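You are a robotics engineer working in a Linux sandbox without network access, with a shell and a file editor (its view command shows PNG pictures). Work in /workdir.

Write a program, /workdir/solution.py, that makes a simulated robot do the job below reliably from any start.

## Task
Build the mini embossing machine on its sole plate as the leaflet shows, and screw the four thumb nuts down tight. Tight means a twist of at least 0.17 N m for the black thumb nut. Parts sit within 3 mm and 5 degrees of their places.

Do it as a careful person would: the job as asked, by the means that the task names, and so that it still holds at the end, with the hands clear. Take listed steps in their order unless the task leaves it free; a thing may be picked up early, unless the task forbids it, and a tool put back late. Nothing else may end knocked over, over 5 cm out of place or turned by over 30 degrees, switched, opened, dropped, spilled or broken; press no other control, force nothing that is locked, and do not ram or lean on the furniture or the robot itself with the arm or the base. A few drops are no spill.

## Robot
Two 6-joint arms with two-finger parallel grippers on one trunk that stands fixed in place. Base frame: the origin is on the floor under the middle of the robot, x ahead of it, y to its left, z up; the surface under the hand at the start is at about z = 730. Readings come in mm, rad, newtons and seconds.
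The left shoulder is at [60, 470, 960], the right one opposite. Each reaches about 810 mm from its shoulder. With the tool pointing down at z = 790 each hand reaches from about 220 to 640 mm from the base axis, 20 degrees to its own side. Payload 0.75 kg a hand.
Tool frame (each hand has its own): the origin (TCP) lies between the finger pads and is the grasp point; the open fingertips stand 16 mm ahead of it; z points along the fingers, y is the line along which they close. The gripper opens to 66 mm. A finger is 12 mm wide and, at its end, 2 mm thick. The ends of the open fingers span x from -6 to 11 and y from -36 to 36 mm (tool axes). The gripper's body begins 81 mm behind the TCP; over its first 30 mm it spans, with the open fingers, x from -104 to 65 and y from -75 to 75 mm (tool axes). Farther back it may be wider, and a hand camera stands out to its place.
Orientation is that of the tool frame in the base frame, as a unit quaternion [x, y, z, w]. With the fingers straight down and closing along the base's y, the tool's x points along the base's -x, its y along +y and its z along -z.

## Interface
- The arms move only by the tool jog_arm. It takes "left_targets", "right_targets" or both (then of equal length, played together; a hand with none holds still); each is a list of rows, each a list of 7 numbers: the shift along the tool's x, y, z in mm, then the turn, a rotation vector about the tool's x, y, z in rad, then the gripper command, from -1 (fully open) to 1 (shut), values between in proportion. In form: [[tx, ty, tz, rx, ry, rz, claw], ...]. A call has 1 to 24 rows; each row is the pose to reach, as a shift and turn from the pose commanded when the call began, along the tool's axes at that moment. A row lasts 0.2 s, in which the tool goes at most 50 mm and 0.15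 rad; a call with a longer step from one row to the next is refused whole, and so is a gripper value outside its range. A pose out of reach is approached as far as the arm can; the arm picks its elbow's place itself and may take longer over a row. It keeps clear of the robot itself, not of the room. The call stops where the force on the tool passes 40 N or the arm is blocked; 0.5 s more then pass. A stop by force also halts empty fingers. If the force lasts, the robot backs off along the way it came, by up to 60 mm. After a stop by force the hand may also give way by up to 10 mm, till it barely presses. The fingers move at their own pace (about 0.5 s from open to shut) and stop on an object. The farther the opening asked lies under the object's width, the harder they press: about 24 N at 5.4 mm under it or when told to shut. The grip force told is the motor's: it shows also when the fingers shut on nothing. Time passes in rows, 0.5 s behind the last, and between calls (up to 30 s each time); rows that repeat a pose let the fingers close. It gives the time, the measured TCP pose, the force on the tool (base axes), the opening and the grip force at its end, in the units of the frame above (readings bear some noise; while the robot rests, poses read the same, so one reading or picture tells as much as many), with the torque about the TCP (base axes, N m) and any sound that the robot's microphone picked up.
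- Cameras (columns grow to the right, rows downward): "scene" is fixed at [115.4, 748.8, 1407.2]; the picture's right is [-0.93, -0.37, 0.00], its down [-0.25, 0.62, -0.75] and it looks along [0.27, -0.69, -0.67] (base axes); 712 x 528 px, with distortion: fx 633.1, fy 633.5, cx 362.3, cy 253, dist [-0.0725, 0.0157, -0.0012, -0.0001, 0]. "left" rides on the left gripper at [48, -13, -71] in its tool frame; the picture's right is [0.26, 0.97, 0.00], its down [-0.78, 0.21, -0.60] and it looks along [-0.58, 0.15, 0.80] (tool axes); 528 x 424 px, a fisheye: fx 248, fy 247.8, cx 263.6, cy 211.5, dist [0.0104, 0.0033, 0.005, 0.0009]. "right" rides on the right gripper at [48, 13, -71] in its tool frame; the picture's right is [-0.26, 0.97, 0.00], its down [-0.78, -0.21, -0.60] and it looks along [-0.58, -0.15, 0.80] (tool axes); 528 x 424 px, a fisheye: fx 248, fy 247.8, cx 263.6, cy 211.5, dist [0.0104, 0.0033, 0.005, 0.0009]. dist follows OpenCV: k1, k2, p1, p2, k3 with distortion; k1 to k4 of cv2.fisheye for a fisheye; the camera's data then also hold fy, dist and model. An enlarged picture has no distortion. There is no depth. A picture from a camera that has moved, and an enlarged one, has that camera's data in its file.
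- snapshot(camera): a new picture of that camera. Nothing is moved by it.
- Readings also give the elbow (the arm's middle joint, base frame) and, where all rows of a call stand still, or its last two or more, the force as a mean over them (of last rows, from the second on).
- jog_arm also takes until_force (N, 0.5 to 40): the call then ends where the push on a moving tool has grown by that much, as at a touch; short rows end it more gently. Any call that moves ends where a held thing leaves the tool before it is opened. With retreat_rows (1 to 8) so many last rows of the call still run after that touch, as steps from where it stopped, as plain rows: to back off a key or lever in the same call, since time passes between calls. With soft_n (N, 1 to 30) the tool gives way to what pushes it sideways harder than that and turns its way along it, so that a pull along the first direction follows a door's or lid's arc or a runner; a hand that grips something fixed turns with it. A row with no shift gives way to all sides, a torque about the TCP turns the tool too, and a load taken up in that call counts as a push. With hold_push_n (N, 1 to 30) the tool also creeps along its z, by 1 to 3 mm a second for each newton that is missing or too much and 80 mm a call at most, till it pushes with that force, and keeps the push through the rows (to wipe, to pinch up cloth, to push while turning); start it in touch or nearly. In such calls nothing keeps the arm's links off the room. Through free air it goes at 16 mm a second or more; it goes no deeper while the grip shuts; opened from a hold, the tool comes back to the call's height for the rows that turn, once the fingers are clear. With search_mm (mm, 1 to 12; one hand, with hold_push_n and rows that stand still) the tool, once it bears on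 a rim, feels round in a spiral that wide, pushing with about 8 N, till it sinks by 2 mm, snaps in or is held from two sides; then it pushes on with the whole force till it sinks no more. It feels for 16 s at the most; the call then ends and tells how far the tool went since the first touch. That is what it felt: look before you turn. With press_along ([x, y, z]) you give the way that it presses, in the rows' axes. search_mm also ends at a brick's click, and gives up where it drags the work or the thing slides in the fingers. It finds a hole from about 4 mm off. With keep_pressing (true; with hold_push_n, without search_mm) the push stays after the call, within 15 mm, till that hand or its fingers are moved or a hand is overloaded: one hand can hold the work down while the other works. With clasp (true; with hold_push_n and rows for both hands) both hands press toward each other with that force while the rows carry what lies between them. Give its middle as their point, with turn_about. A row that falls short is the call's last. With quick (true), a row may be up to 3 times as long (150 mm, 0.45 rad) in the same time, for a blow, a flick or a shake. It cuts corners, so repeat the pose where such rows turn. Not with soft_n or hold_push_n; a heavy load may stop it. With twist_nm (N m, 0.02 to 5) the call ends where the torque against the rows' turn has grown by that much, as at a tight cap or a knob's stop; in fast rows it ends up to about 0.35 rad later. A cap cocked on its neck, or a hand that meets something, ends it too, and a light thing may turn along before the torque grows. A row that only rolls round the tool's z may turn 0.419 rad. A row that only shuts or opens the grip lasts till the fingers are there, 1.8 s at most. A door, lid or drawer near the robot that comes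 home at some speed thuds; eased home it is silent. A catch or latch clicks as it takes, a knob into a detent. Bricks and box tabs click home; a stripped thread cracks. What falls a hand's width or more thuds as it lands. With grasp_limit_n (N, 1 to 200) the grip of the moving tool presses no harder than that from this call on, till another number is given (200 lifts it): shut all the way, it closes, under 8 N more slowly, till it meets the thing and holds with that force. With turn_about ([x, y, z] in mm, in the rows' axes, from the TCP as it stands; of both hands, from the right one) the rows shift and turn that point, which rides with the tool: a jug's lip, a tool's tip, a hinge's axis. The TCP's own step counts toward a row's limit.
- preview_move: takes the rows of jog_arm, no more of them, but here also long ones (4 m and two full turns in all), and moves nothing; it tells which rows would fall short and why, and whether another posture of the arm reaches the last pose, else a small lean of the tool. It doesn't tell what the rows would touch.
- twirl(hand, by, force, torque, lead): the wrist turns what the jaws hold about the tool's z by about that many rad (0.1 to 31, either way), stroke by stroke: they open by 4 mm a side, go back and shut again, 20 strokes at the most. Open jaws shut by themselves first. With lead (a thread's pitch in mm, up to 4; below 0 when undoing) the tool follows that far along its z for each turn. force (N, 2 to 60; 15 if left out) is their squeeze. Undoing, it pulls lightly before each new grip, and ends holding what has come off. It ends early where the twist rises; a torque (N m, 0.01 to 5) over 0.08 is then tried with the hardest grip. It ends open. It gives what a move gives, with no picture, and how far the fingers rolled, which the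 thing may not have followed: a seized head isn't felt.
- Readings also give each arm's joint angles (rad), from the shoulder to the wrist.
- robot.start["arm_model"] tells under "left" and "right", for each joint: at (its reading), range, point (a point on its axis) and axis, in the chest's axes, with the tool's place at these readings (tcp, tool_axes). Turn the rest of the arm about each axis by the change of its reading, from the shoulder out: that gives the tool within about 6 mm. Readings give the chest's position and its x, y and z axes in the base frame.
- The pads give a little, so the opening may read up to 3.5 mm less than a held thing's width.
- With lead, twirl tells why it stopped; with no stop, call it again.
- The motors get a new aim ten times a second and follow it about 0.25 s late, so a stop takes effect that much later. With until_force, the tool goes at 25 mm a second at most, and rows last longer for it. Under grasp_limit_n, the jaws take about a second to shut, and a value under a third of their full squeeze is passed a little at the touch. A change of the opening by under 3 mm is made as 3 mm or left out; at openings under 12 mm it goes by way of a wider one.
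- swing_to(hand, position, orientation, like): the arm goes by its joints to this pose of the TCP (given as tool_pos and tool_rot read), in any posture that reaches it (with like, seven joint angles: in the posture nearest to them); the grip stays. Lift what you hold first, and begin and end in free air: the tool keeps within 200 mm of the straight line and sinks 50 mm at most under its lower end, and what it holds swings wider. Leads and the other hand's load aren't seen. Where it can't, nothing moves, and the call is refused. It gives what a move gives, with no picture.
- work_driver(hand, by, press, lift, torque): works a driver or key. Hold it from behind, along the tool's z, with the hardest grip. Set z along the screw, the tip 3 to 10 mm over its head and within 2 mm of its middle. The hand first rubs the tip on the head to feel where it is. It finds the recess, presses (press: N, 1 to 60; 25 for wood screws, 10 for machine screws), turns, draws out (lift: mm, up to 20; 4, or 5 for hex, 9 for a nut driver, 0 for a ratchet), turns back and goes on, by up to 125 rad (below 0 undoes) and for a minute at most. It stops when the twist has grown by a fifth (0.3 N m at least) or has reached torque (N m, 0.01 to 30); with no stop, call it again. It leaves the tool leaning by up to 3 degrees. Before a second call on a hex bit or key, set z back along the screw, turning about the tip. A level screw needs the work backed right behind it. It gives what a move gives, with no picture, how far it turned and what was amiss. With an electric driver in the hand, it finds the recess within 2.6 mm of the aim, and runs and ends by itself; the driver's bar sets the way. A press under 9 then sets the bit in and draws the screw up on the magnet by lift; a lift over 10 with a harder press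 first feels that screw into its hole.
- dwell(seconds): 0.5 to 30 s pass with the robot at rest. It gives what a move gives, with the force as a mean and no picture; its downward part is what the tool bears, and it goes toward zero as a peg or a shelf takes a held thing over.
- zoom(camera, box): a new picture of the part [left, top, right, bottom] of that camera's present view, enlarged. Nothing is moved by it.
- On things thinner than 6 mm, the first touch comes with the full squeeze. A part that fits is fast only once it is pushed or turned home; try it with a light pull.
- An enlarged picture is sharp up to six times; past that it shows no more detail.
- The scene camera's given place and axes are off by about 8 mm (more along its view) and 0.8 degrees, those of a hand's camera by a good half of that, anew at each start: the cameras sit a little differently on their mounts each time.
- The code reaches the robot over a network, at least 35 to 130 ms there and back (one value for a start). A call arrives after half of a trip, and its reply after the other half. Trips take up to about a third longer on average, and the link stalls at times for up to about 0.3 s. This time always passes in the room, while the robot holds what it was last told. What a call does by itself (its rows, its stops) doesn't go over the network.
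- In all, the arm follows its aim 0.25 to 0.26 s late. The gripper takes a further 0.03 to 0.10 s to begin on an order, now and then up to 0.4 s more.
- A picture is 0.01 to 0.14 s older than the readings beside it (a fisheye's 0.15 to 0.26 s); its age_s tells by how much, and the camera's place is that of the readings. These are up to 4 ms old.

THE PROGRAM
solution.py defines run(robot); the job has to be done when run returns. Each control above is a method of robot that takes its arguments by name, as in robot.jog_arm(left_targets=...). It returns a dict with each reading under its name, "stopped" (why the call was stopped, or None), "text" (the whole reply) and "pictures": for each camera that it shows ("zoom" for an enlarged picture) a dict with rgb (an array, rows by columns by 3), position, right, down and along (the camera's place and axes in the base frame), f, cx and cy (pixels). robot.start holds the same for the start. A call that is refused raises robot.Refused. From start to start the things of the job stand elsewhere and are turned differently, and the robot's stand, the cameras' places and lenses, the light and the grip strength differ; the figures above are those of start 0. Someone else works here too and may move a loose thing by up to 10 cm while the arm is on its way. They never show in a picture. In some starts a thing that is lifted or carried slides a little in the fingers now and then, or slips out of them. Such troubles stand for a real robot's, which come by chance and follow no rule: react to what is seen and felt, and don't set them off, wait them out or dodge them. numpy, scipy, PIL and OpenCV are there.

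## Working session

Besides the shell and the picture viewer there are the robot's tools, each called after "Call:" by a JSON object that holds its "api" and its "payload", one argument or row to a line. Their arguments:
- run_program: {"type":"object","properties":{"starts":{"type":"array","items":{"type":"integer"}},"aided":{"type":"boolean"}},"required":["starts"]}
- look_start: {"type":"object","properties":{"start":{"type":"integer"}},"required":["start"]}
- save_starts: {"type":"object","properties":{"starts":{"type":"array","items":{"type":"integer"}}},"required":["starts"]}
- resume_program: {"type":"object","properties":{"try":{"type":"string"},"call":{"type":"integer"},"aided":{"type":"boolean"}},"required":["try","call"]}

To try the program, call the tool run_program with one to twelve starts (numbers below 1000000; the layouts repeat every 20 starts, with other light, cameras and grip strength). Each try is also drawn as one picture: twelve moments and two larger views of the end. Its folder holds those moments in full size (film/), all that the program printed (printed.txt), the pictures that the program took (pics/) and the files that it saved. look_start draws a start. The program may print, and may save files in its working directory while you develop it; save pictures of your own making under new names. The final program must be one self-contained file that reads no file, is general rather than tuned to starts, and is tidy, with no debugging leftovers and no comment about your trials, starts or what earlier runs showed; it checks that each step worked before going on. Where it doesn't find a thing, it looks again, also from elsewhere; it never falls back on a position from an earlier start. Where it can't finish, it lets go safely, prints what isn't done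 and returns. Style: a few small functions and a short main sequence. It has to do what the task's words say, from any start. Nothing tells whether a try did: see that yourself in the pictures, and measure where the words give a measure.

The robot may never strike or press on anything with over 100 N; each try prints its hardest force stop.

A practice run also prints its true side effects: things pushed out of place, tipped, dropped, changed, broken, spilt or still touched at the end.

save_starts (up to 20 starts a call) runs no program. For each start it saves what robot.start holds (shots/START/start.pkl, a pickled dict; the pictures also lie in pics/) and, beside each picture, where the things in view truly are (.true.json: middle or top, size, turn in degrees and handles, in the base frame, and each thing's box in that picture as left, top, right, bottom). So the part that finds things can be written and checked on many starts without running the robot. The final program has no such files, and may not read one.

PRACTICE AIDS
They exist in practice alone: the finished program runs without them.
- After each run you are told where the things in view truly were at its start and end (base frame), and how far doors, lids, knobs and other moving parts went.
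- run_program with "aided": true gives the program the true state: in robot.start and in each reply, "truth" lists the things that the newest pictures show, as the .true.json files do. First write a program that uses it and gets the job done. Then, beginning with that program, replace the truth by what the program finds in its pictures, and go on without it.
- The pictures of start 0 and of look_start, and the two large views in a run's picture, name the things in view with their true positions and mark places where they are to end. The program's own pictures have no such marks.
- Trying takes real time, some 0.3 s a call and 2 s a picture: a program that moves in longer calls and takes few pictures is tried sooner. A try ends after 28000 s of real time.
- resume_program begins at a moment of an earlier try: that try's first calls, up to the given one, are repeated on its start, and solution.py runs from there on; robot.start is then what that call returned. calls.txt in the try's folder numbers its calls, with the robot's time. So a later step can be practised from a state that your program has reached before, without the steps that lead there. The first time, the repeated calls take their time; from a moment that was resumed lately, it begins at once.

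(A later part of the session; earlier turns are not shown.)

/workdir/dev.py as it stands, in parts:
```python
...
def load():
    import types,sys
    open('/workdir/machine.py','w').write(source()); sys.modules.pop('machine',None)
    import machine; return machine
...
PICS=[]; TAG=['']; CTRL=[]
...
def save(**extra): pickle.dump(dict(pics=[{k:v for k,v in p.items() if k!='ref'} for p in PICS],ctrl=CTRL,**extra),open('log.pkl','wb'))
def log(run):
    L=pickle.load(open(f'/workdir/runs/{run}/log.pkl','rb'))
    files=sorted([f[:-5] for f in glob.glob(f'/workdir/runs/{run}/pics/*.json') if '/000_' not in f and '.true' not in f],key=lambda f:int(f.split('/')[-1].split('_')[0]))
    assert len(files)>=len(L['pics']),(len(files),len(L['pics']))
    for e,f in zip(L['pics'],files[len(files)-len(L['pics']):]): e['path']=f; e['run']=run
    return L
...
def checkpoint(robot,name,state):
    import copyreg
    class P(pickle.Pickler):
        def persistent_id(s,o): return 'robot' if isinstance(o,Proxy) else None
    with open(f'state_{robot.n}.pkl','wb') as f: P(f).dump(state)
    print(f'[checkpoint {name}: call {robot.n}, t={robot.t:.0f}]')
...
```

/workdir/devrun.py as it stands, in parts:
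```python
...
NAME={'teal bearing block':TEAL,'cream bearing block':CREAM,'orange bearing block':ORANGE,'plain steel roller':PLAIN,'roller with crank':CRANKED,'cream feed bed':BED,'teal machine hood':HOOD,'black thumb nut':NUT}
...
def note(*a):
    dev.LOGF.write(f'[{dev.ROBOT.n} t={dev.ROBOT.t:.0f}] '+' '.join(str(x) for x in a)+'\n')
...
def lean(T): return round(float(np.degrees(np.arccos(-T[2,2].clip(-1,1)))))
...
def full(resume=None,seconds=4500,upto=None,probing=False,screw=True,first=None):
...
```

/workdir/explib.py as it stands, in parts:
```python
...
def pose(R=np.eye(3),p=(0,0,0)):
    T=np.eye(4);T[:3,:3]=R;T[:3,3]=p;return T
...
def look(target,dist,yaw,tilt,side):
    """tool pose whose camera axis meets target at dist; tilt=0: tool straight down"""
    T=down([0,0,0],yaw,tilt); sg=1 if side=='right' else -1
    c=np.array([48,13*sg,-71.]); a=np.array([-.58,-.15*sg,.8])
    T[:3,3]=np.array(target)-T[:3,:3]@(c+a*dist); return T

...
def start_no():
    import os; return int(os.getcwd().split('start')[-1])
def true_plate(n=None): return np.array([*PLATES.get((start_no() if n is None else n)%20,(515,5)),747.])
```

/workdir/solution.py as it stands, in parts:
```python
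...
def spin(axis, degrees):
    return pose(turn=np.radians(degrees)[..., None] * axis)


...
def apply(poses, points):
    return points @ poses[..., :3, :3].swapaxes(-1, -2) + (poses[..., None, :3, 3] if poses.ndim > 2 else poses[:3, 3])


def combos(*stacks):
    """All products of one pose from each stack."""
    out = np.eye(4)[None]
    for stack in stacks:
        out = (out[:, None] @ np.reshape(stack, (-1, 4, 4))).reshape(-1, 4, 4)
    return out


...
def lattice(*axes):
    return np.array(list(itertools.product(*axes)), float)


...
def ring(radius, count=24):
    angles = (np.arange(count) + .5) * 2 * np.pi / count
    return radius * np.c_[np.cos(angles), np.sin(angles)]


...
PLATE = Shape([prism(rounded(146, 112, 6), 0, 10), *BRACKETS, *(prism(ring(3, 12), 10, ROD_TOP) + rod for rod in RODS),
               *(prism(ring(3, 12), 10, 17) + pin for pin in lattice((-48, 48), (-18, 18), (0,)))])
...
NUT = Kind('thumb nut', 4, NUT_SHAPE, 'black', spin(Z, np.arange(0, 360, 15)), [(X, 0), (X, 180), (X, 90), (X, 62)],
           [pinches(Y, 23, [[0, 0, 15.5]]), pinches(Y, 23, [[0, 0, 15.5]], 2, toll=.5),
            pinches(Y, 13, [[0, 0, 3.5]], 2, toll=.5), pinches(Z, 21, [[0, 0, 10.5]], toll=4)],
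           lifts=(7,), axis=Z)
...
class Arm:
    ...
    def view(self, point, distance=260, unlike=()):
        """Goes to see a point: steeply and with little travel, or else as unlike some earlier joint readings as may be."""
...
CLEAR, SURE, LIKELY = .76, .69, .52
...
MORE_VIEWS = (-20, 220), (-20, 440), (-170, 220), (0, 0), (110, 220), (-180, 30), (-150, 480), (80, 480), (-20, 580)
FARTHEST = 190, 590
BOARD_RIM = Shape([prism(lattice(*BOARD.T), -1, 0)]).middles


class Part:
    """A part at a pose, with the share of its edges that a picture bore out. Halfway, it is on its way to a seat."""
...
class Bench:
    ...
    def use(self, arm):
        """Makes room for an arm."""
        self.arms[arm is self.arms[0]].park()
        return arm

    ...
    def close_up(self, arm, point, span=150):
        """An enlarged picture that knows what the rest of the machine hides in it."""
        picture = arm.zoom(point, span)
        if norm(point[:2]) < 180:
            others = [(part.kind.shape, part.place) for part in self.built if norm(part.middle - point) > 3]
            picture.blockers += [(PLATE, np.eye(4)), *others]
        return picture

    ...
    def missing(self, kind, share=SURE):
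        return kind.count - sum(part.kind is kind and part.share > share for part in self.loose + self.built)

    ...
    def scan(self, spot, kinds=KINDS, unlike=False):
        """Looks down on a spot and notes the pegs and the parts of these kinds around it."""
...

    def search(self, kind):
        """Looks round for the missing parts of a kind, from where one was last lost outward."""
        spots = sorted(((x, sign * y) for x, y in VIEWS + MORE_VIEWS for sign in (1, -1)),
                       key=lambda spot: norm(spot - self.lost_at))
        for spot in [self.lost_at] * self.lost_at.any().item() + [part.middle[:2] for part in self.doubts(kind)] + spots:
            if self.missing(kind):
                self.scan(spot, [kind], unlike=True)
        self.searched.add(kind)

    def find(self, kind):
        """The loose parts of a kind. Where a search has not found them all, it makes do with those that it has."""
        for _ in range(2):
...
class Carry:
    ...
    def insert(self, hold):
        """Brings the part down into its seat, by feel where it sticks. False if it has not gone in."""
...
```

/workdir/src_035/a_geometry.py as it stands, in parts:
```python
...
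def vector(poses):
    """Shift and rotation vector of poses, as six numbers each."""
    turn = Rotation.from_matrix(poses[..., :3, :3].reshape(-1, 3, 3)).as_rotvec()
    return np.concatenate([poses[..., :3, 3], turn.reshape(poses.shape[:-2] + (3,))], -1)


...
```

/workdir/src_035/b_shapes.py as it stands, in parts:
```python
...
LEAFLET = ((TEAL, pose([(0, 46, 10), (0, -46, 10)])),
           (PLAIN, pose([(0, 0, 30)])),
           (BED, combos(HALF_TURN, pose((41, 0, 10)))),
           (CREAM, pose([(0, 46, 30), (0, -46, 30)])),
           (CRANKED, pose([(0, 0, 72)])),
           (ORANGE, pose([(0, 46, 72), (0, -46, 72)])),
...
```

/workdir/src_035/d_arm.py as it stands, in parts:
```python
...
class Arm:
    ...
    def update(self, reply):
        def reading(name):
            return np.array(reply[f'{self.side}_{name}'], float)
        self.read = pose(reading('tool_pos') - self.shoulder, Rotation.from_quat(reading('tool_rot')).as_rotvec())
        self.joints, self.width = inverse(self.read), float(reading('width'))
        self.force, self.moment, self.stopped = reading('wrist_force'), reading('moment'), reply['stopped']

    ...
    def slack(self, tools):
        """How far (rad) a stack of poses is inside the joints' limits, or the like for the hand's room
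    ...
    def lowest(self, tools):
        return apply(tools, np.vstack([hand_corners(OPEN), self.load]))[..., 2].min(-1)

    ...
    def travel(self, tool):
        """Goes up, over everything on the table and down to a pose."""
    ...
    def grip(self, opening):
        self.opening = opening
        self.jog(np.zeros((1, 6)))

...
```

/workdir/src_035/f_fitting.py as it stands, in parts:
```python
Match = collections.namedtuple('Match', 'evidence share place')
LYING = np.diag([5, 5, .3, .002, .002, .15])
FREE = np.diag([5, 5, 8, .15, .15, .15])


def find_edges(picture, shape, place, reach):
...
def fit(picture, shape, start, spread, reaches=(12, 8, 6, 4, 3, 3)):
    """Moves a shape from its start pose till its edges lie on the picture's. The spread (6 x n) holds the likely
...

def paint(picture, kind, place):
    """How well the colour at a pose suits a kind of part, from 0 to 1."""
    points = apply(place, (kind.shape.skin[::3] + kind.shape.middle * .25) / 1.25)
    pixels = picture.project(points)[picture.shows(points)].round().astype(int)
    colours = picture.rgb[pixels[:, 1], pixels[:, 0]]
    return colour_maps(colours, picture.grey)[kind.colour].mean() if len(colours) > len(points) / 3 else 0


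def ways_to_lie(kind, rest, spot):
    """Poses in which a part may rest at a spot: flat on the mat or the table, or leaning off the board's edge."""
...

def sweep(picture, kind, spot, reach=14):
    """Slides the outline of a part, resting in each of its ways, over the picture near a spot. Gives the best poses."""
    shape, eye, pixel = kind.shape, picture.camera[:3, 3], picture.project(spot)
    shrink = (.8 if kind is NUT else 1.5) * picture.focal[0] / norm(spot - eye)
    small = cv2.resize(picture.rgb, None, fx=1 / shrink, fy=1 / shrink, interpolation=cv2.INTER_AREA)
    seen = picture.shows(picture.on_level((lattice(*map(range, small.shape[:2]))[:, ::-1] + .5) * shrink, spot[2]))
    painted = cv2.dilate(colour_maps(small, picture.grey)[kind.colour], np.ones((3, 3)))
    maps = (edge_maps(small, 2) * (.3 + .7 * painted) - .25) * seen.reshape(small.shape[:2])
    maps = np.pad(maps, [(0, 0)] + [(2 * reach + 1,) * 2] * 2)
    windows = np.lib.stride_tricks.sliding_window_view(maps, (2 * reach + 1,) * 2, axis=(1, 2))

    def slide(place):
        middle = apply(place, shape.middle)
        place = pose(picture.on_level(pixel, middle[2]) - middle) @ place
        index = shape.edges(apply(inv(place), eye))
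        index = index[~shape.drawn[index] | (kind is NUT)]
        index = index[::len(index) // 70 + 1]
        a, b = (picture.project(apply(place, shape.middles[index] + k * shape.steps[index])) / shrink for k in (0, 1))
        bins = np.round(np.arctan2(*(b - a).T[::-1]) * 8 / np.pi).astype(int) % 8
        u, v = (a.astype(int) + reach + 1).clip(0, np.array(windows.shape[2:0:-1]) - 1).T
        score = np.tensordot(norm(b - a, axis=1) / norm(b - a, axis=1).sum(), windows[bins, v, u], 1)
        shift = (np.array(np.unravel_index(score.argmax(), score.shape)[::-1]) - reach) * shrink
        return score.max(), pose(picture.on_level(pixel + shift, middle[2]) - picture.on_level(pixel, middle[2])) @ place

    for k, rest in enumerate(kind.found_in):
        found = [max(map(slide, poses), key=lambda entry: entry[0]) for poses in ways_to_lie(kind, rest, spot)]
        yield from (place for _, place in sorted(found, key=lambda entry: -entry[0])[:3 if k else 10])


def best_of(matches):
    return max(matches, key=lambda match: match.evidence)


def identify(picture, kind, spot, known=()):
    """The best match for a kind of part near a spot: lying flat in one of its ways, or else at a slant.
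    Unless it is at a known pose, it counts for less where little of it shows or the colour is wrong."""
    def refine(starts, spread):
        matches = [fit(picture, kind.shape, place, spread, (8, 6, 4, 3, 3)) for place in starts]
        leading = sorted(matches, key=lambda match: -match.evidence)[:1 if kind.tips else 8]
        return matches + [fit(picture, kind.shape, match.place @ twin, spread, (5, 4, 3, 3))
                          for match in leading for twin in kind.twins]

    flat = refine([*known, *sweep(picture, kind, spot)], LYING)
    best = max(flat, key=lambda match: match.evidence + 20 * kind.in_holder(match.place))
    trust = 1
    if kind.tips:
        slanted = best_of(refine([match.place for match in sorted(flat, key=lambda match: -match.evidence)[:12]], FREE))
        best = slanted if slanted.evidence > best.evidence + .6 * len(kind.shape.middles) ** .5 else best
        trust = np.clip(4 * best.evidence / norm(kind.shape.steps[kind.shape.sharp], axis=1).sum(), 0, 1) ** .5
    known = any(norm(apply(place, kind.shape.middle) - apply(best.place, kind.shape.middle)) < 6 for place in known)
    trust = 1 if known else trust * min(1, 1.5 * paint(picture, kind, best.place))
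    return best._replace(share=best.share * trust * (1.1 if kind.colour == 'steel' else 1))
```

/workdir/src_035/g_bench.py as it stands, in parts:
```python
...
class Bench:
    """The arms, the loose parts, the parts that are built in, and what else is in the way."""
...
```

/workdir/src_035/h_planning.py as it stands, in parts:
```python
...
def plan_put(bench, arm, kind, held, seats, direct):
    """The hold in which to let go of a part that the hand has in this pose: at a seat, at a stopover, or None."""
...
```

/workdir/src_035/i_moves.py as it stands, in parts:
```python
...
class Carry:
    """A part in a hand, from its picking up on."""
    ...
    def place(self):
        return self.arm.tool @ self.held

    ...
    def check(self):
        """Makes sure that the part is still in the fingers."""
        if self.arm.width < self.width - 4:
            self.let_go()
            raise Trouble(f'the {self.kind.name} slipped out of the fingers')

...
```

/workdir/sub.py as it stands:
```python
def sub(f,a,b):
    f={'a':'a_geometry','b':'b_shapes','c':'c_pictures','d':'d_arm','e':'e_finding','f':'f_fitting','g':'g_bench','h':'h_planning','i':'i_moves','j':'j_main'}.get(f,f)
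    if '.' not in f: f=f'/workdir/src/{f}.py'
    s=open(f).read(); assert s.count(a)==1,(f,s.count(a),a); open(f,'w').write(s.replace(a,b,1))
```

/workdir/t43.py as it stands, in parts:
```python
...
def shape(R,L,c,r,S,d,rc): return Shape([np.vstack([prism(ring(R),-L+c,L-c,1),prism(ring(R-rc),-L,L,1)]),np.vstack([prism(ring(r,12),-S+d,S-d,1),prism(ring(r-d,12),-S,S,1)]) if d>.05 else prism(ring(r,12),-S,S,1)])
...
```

View /workdir/tmp/m.png

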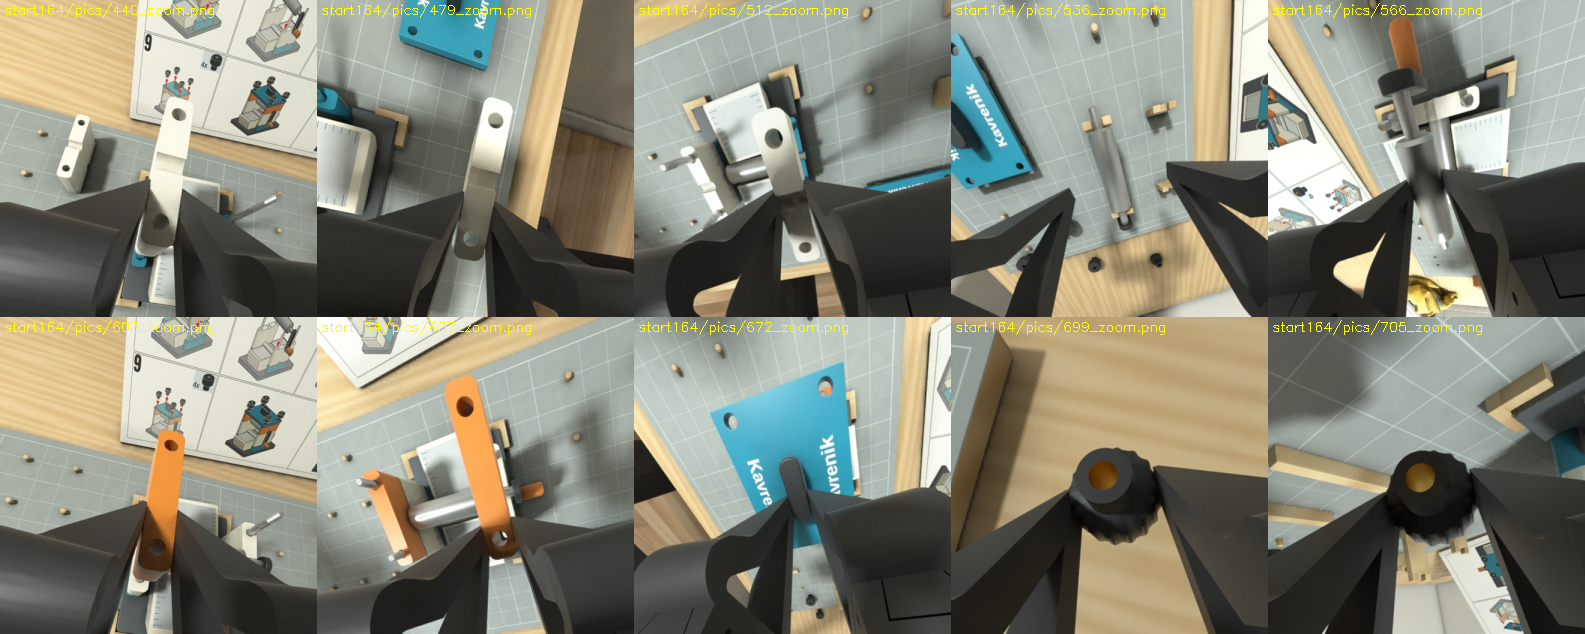

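```bash
cd /workdir && export OPENBLAS_NUM_THREADS=1
cat > /tmp/e1.py <<'EOF'
import sys; sys.path.insert(0,'/workdir')
from sub import sub
sub('f','''def sweep(picture, kind, spot, reach=14):
    """Slides the outline of a part, resting in each of its ways, over the picture near a spot. Gives the best poses."""''',
'''def ways_to_stray(kind, rest, spot):
    """Poses in which a part may have come down on the machine: with its middle at a spot, level or at a slant."""
    centred = pose(-apply(rest, kind.shape.middle)) @ rest
    for slant in SLANTS[:1 if kind is NUT else None]:
        yield from np.split(combos(pose(spot, slant), spin(Z, np.arange(0, 360, 7.5)), centred), 2)


def sweep(picture, kind, spot, ways=ways_to_lie, reach=14):
    """Slides the outline of a part, resting in each of its ways, over the picture near a spot. Gives the best poses."""''')
sub('f',"for poses in ways_to_lie(kind, rest, spot)]","for poses in ways(kind, rest, spot)]")
sub('f',"FREE = np.diag([5, 5, 8, .15, .15, .15])\n","FREE = np.diag([5, 5, 8, .15, .15, .15])\nSLANTS = np.radians(np.insert(np.vstack([[0, 0], ring(17, 6), ring(34, 12)]), 2, 0, axis=1))\n")
open('/workdir/src/f_fitting.py','a').write('''

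def identify_stray(picture, kind, spots):
    """The best match for a part that lies anyhow on the machine, with its middle near one of these spots."""
    matches = [fit(picture, kind.shape, place, FREE) for spot in spots for place in sweep(picture, kind, spot, ways_to_stray)]
    leading = sorted(matches, key=lambda match: -match.evidence)[:8]
    return best_of(leading + [fit(picture, kind.shape, match.place @ twin, FREE) for match in leading for twin in kind.twins])
''')
sub('g','''    def search(self, kind):
        """Looks round for the missing parts of a kind, from where one was last lost outward."""''','''    def scan_machine(self, arm, kind):
        """Looks for a part that has come down on the plate or on what is built in."""
        tops, step = np.vstack([PLATE.skin[PLATE.skin[:, 2] < 11], *(part.skin for part in self.built)]), 15 if kind is NUT else 30
        spots = lattice(range(-90, 91, step), range(-75, 76, step), (0,))
        spots[:, 2] = [tops[norm(tops[:, :2] - spot[:2], axis=1) < step / 2, 2].max(initial=0) + 12 for spot in spots]
        if not self.use(arm).view(spots[:, 2].max() * Z, 200, unlike=[arm.joints]):
            return
        arm.look()
        picture = self.close_up(arm, spots.mean(0), 250)
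        match = identify_stray(picture, kind, [spot for spot in spots if painted(picture, kind, spot + SPECKS * step) > .15])
        if match.share > LIKELY:
            self.sightings.append(Part(kind, match.place, match.share, halfway=True))

    def search(self, kind):
        """Looks round for the missing parts of a kind, from where one was last lost outward, and then on the machine."""''')
sub('g','''                self.scan(spot, [kind], unlike=True)
''','''                self.scan(spot, [kind], unlike=True)
        for arm in self.arms:
            if self.missing(kind):
                self.scan_machine(arm, kind)
''')
sub('f','''def paint(picture, kind, place):
    """How well the colour at a pose suits a kind of part, from 0 to 1."""
    points = apply(place, (kind.shape.skin[::3] + kind.shape.middle * .25) / 1.25)
''','''def painted(picture, kind, points):
    """How well the colour at some points suits a kind of part, from 0 to 1."""
''')
sub('f',"1.5 * paint(picture, kind, best.place))","1.5 * painted(picture, kind, inner))")
sub('f',"    trust = 1 if known else","    inner = apply(best.place, (kind.shape.skin[::3] + kind.shape.middle * .25) / 1.25)\n    trust = 1 if known else")
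sub('f',"    matches = [fit(picture, kind.shape, place, FREE) for spot in spots for place in sweep(picture, kind, spot, ways_to_stray)]\n",
"    matches = [Match(-1e3, 0, np.eye(4))]\n    matches += [fit(picture, kind.shape, place, FREE) for spot in spots for place in sweep(picture, kind, spot, ways_to_stray)]\n")
sub('g',"FARTHEST = 190, 590\n","FARTHEST = 190, 590\nSPECKS = lattice(np.linspace(-.5, .5, 7), np.linspace(-.5, .5, 7), (0,))\n")
EOF
python3 /tmp/e1.py && python3 dev.py && python3 - <<'EOF'
import json,glob
f=sorted(glob.glob('/workdir/shots/3/pics/*.true.json'))[0]
print(json.load(open(f))['things'][0])
EOF
cat explib.py | head -30
```

```text
{'name': 'teal bearing block', 'centre': [298.0, -103.0, 757.0], 'size': [14.0, 76.0, 20.0], 'yaw': 12.0, 'tilt': 0, 'foot_top_z': [747.0, 767.0], 'box': [126, 28, 187, 53]}
import numpy as np, pickle, time
from scipy.spatial.transform import Rotation as Rot
np.set_printoptions(precision=2,suppress=True,linewidth=200)
def pose(R=np.eye(3),p=(0,0,0)):
    T=np.eye(4);T[:3,:3]=R;T[:3,3]=p;return T
def rot(v): return Rot.from_rotvec(v).as_matrix()
def rv(R): return Rot.from_matrix(R[:3,:3]).as_rotvec()
inv=np.linalg.inv
DOWN=np.diag([-1.,1,-1])
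def down(p,yaw=0,pitch=0,roll=0): return pose(rot([0,0,np.radians(yaw)])@DOWN@rot([0,np.radians(pitch),0])@rot([np.radians(roll),0,0]),p)
LOG=[]
class Arm:
    def __init__(s,robot,side):
        s.robot,s.side=robot,side; s.take(robot.start); s.cmd=s.read.copy(); s.grip=-1
    def take(s,r):
        s.r=r; s.read=pose(Rot.from_quat(r[s.side+'_tool_rot']).as_matrix(),r[s.side+'_tool_pos']); s.q=np.array(r[s.side+'_joint angles']); s.f=np.array(r[s.side+'_wrist_force']); s.width=r[s.side+'_width']; return r
    def rows(s,rows,**kw):
        r=s.take(s.robot.jog_arm(**{s.side+'_targets':[list(map(float,x)) for x in rows]},**kw))
        s.cmd=s.cmd@pose(rot(rows[-1][3:6]),rows[-1][:3])
        if r['stopped']: print('STOP',r['stopped'])
        return r
    def go(s,T,grip=None,step=35,turn=.12,hold=1,**kw):
        if grip is not None: s.grip=grip
        while True:
            D=inv(s.cmd)@T; t,w=D[:3,3],rv(D)
            n=int(max(1,np.ceil(np.linalg.norm(t)/step),np.ceil(np.linalg.norm(w)/turn)))
            m=min(n,24-hold)
            rows=[[*(t*k/n),*(w*k/n),s.grip] for k in range(1,m+1)]
            r=s.rows(rows+rows[-1:]*hold,**kw)
            if m==n or r['stopped']: return r
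```

```bash
cd /workdir && export OPENBLAS_NUM_THREADS=1 && cat >> devrun.py <<'EOF'
def drops(first_kind=None,upto=8,seconds=9000,resume=None,times=1):
    """forced drops over the plate, once for each kind from some kind on"""
    from explib import true_plate
    g=full(upto=upto,screw=False,seconds=seconds,resume=resume)
    def run(robot):
        n=start_no(); rng=np.random.default_rng(n); order=[k for k,_ in m.LEAFLET[:8]]
        todo=order[(n%8 if first_kind is None else first_kind):]*times
        bring=m.Carry.bring_over; scan=m.Bench.scan_machine
        def truth(kind): return [(t['at'].round().tolist(),t['yaw'],t['tilt']) for t in [dict(t,at=np.array(t['centre'])-true_plate()) for t in dev.ROBOT.last.get('truth',[]) if NAME.get(t['name']) is kind]]
        def bring_over(c,seats):
            if c.kind in todo and c.direct and (len(seats)==1 or rng.random()<.5):
                hold=m.plan_put(c.bench,c.arm,c.kind,c.held,seats,c.direct)
                if hold is not None and hold.seat is not None:
                    for _ in range(30):
                        xy=rng.uniform(-1,1,2)*[70,55]
                        tool=pose([*xy-hold.place[:2,3],0])@hold.tool; tool=pose((138-c.arm.lowest(tool))*Z)@tool
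                        if c.arm.slack(tool[None])[0]>0: break
                    todo.remove(c.kind); c.arm.travel(tool); c.arm.grip(min(c.width+12,66)); c.arm.grip(0); note('DROP',c.kind.name,xy.round())
                    c.check()
            return bring(c,seats)
        def scan_machine(b,arm,kind):
            dev.TAG[0]='stray'; t=time.process_time(); k=len(b.sightings); dev.checkpoint(dev.ROBOT,'',b) if 0 else None
            scan(b,arm,kind); dev.PICS[-1].update(built=[(p.kind,p.place) for p in b.built],want=kind,truth=truth(kind)); dev.save()
            note('STRAY',kind.name,[(p.middle.round().tolist(),lean(-p.place),round(p.share,2)) for p in b.sightings[k:]],'truth',truth(kind),'cpu',round(time.process_time()-t))
        m.Carry.bring_over=bring_over; m.Bench.scan_machine=scan_machine
        g(robot)
    return run
EOF
cat > solution.py <<'EOF'
import sys; sys.path.insert(0,'/workdir')
from devrun import *
run=drops(seconds=7000)
EOF
python3 - <<'EOF'
import dev,time,numpy as np; m=dev.load()
L=dev.log('034_start157'); e=[e for e in L['pics'] if e['file'].startswith('338')][0]; p=dev.picture(m,e)
for k,spot in((m.BED,[41,0,25.]),(m.TEAL,[0,-46,20.]),(m.PLAIN,[0,0,30.]),(m.NUT,[0,0,30.]),(m.CRANKED,[0,0,30.]),(m.HOOD,[0,0,30.])):
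    t=time.time(); r=m.identify_stray(p,k,[np.array(spot)]); print(k.name,round(time.time()-t,1),r.evidence,r.share,m.vector(r.place))
print(m.identify_stray(p,m.TEAL,[]))
EOF
grep -n "def start_no" -A6 explib.py; grep -n "def true_plate" -A8 explib.py
```

```text
feed bed 2.0 367.339485044655 0.8919337960541716 [40.93 -0.48  9.94 -0.   -0.01  0.  ]
teal bearing block 1.2 133.99002635896878 0.7238291752750287 [ -1.16 -44.39  10.19   0.04  -0.01   0.  ]
plain roller 1.2 123.69487571241356 0.8469026839381544 [-1.95  2.12 28.7  -0.11 -0.09 -3.12]
thumb nut 0.1 -0.3593537839378982 0.3924271069638664 [ 9.25 -9.12 30.22  0.89 -0.89 -1.38]
roller with crank 2.2 110.5051148095236 0.6739202277508005 [-1.1   1.65 31.41 -0.    1.53  0.  ]
hood 0.7 14.962704621956618 0.4199082924415456 [-17.1   -2.6   17.46  -0.32   0.36   1.54]
Match(evidence=np.float64(-51.67244790603557), share=np.float64(0.10082186783980486), place=array([[ 1.  , -0.01,  0.05,  0.17],
       [-0.01, -1.  ,  0.  ,  0.53],
       [ 0.05, -0.01, -1.  , 15.27],
       [ 0.  ,  0.  ,  0.  ,  1.  ]]))
108:def start_no():
109-    import os; return int(os.getcwd().split('start')[-1])
110-def true_plate(n=None): return np.array([*PLATES.get((start_no() if n is None else n)%20,(515,5)),747.])
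110:def true_plate(n=None): return np.array([*PLATES.get((start_no() if n is None else n)%20,(515,5)),747.])
```

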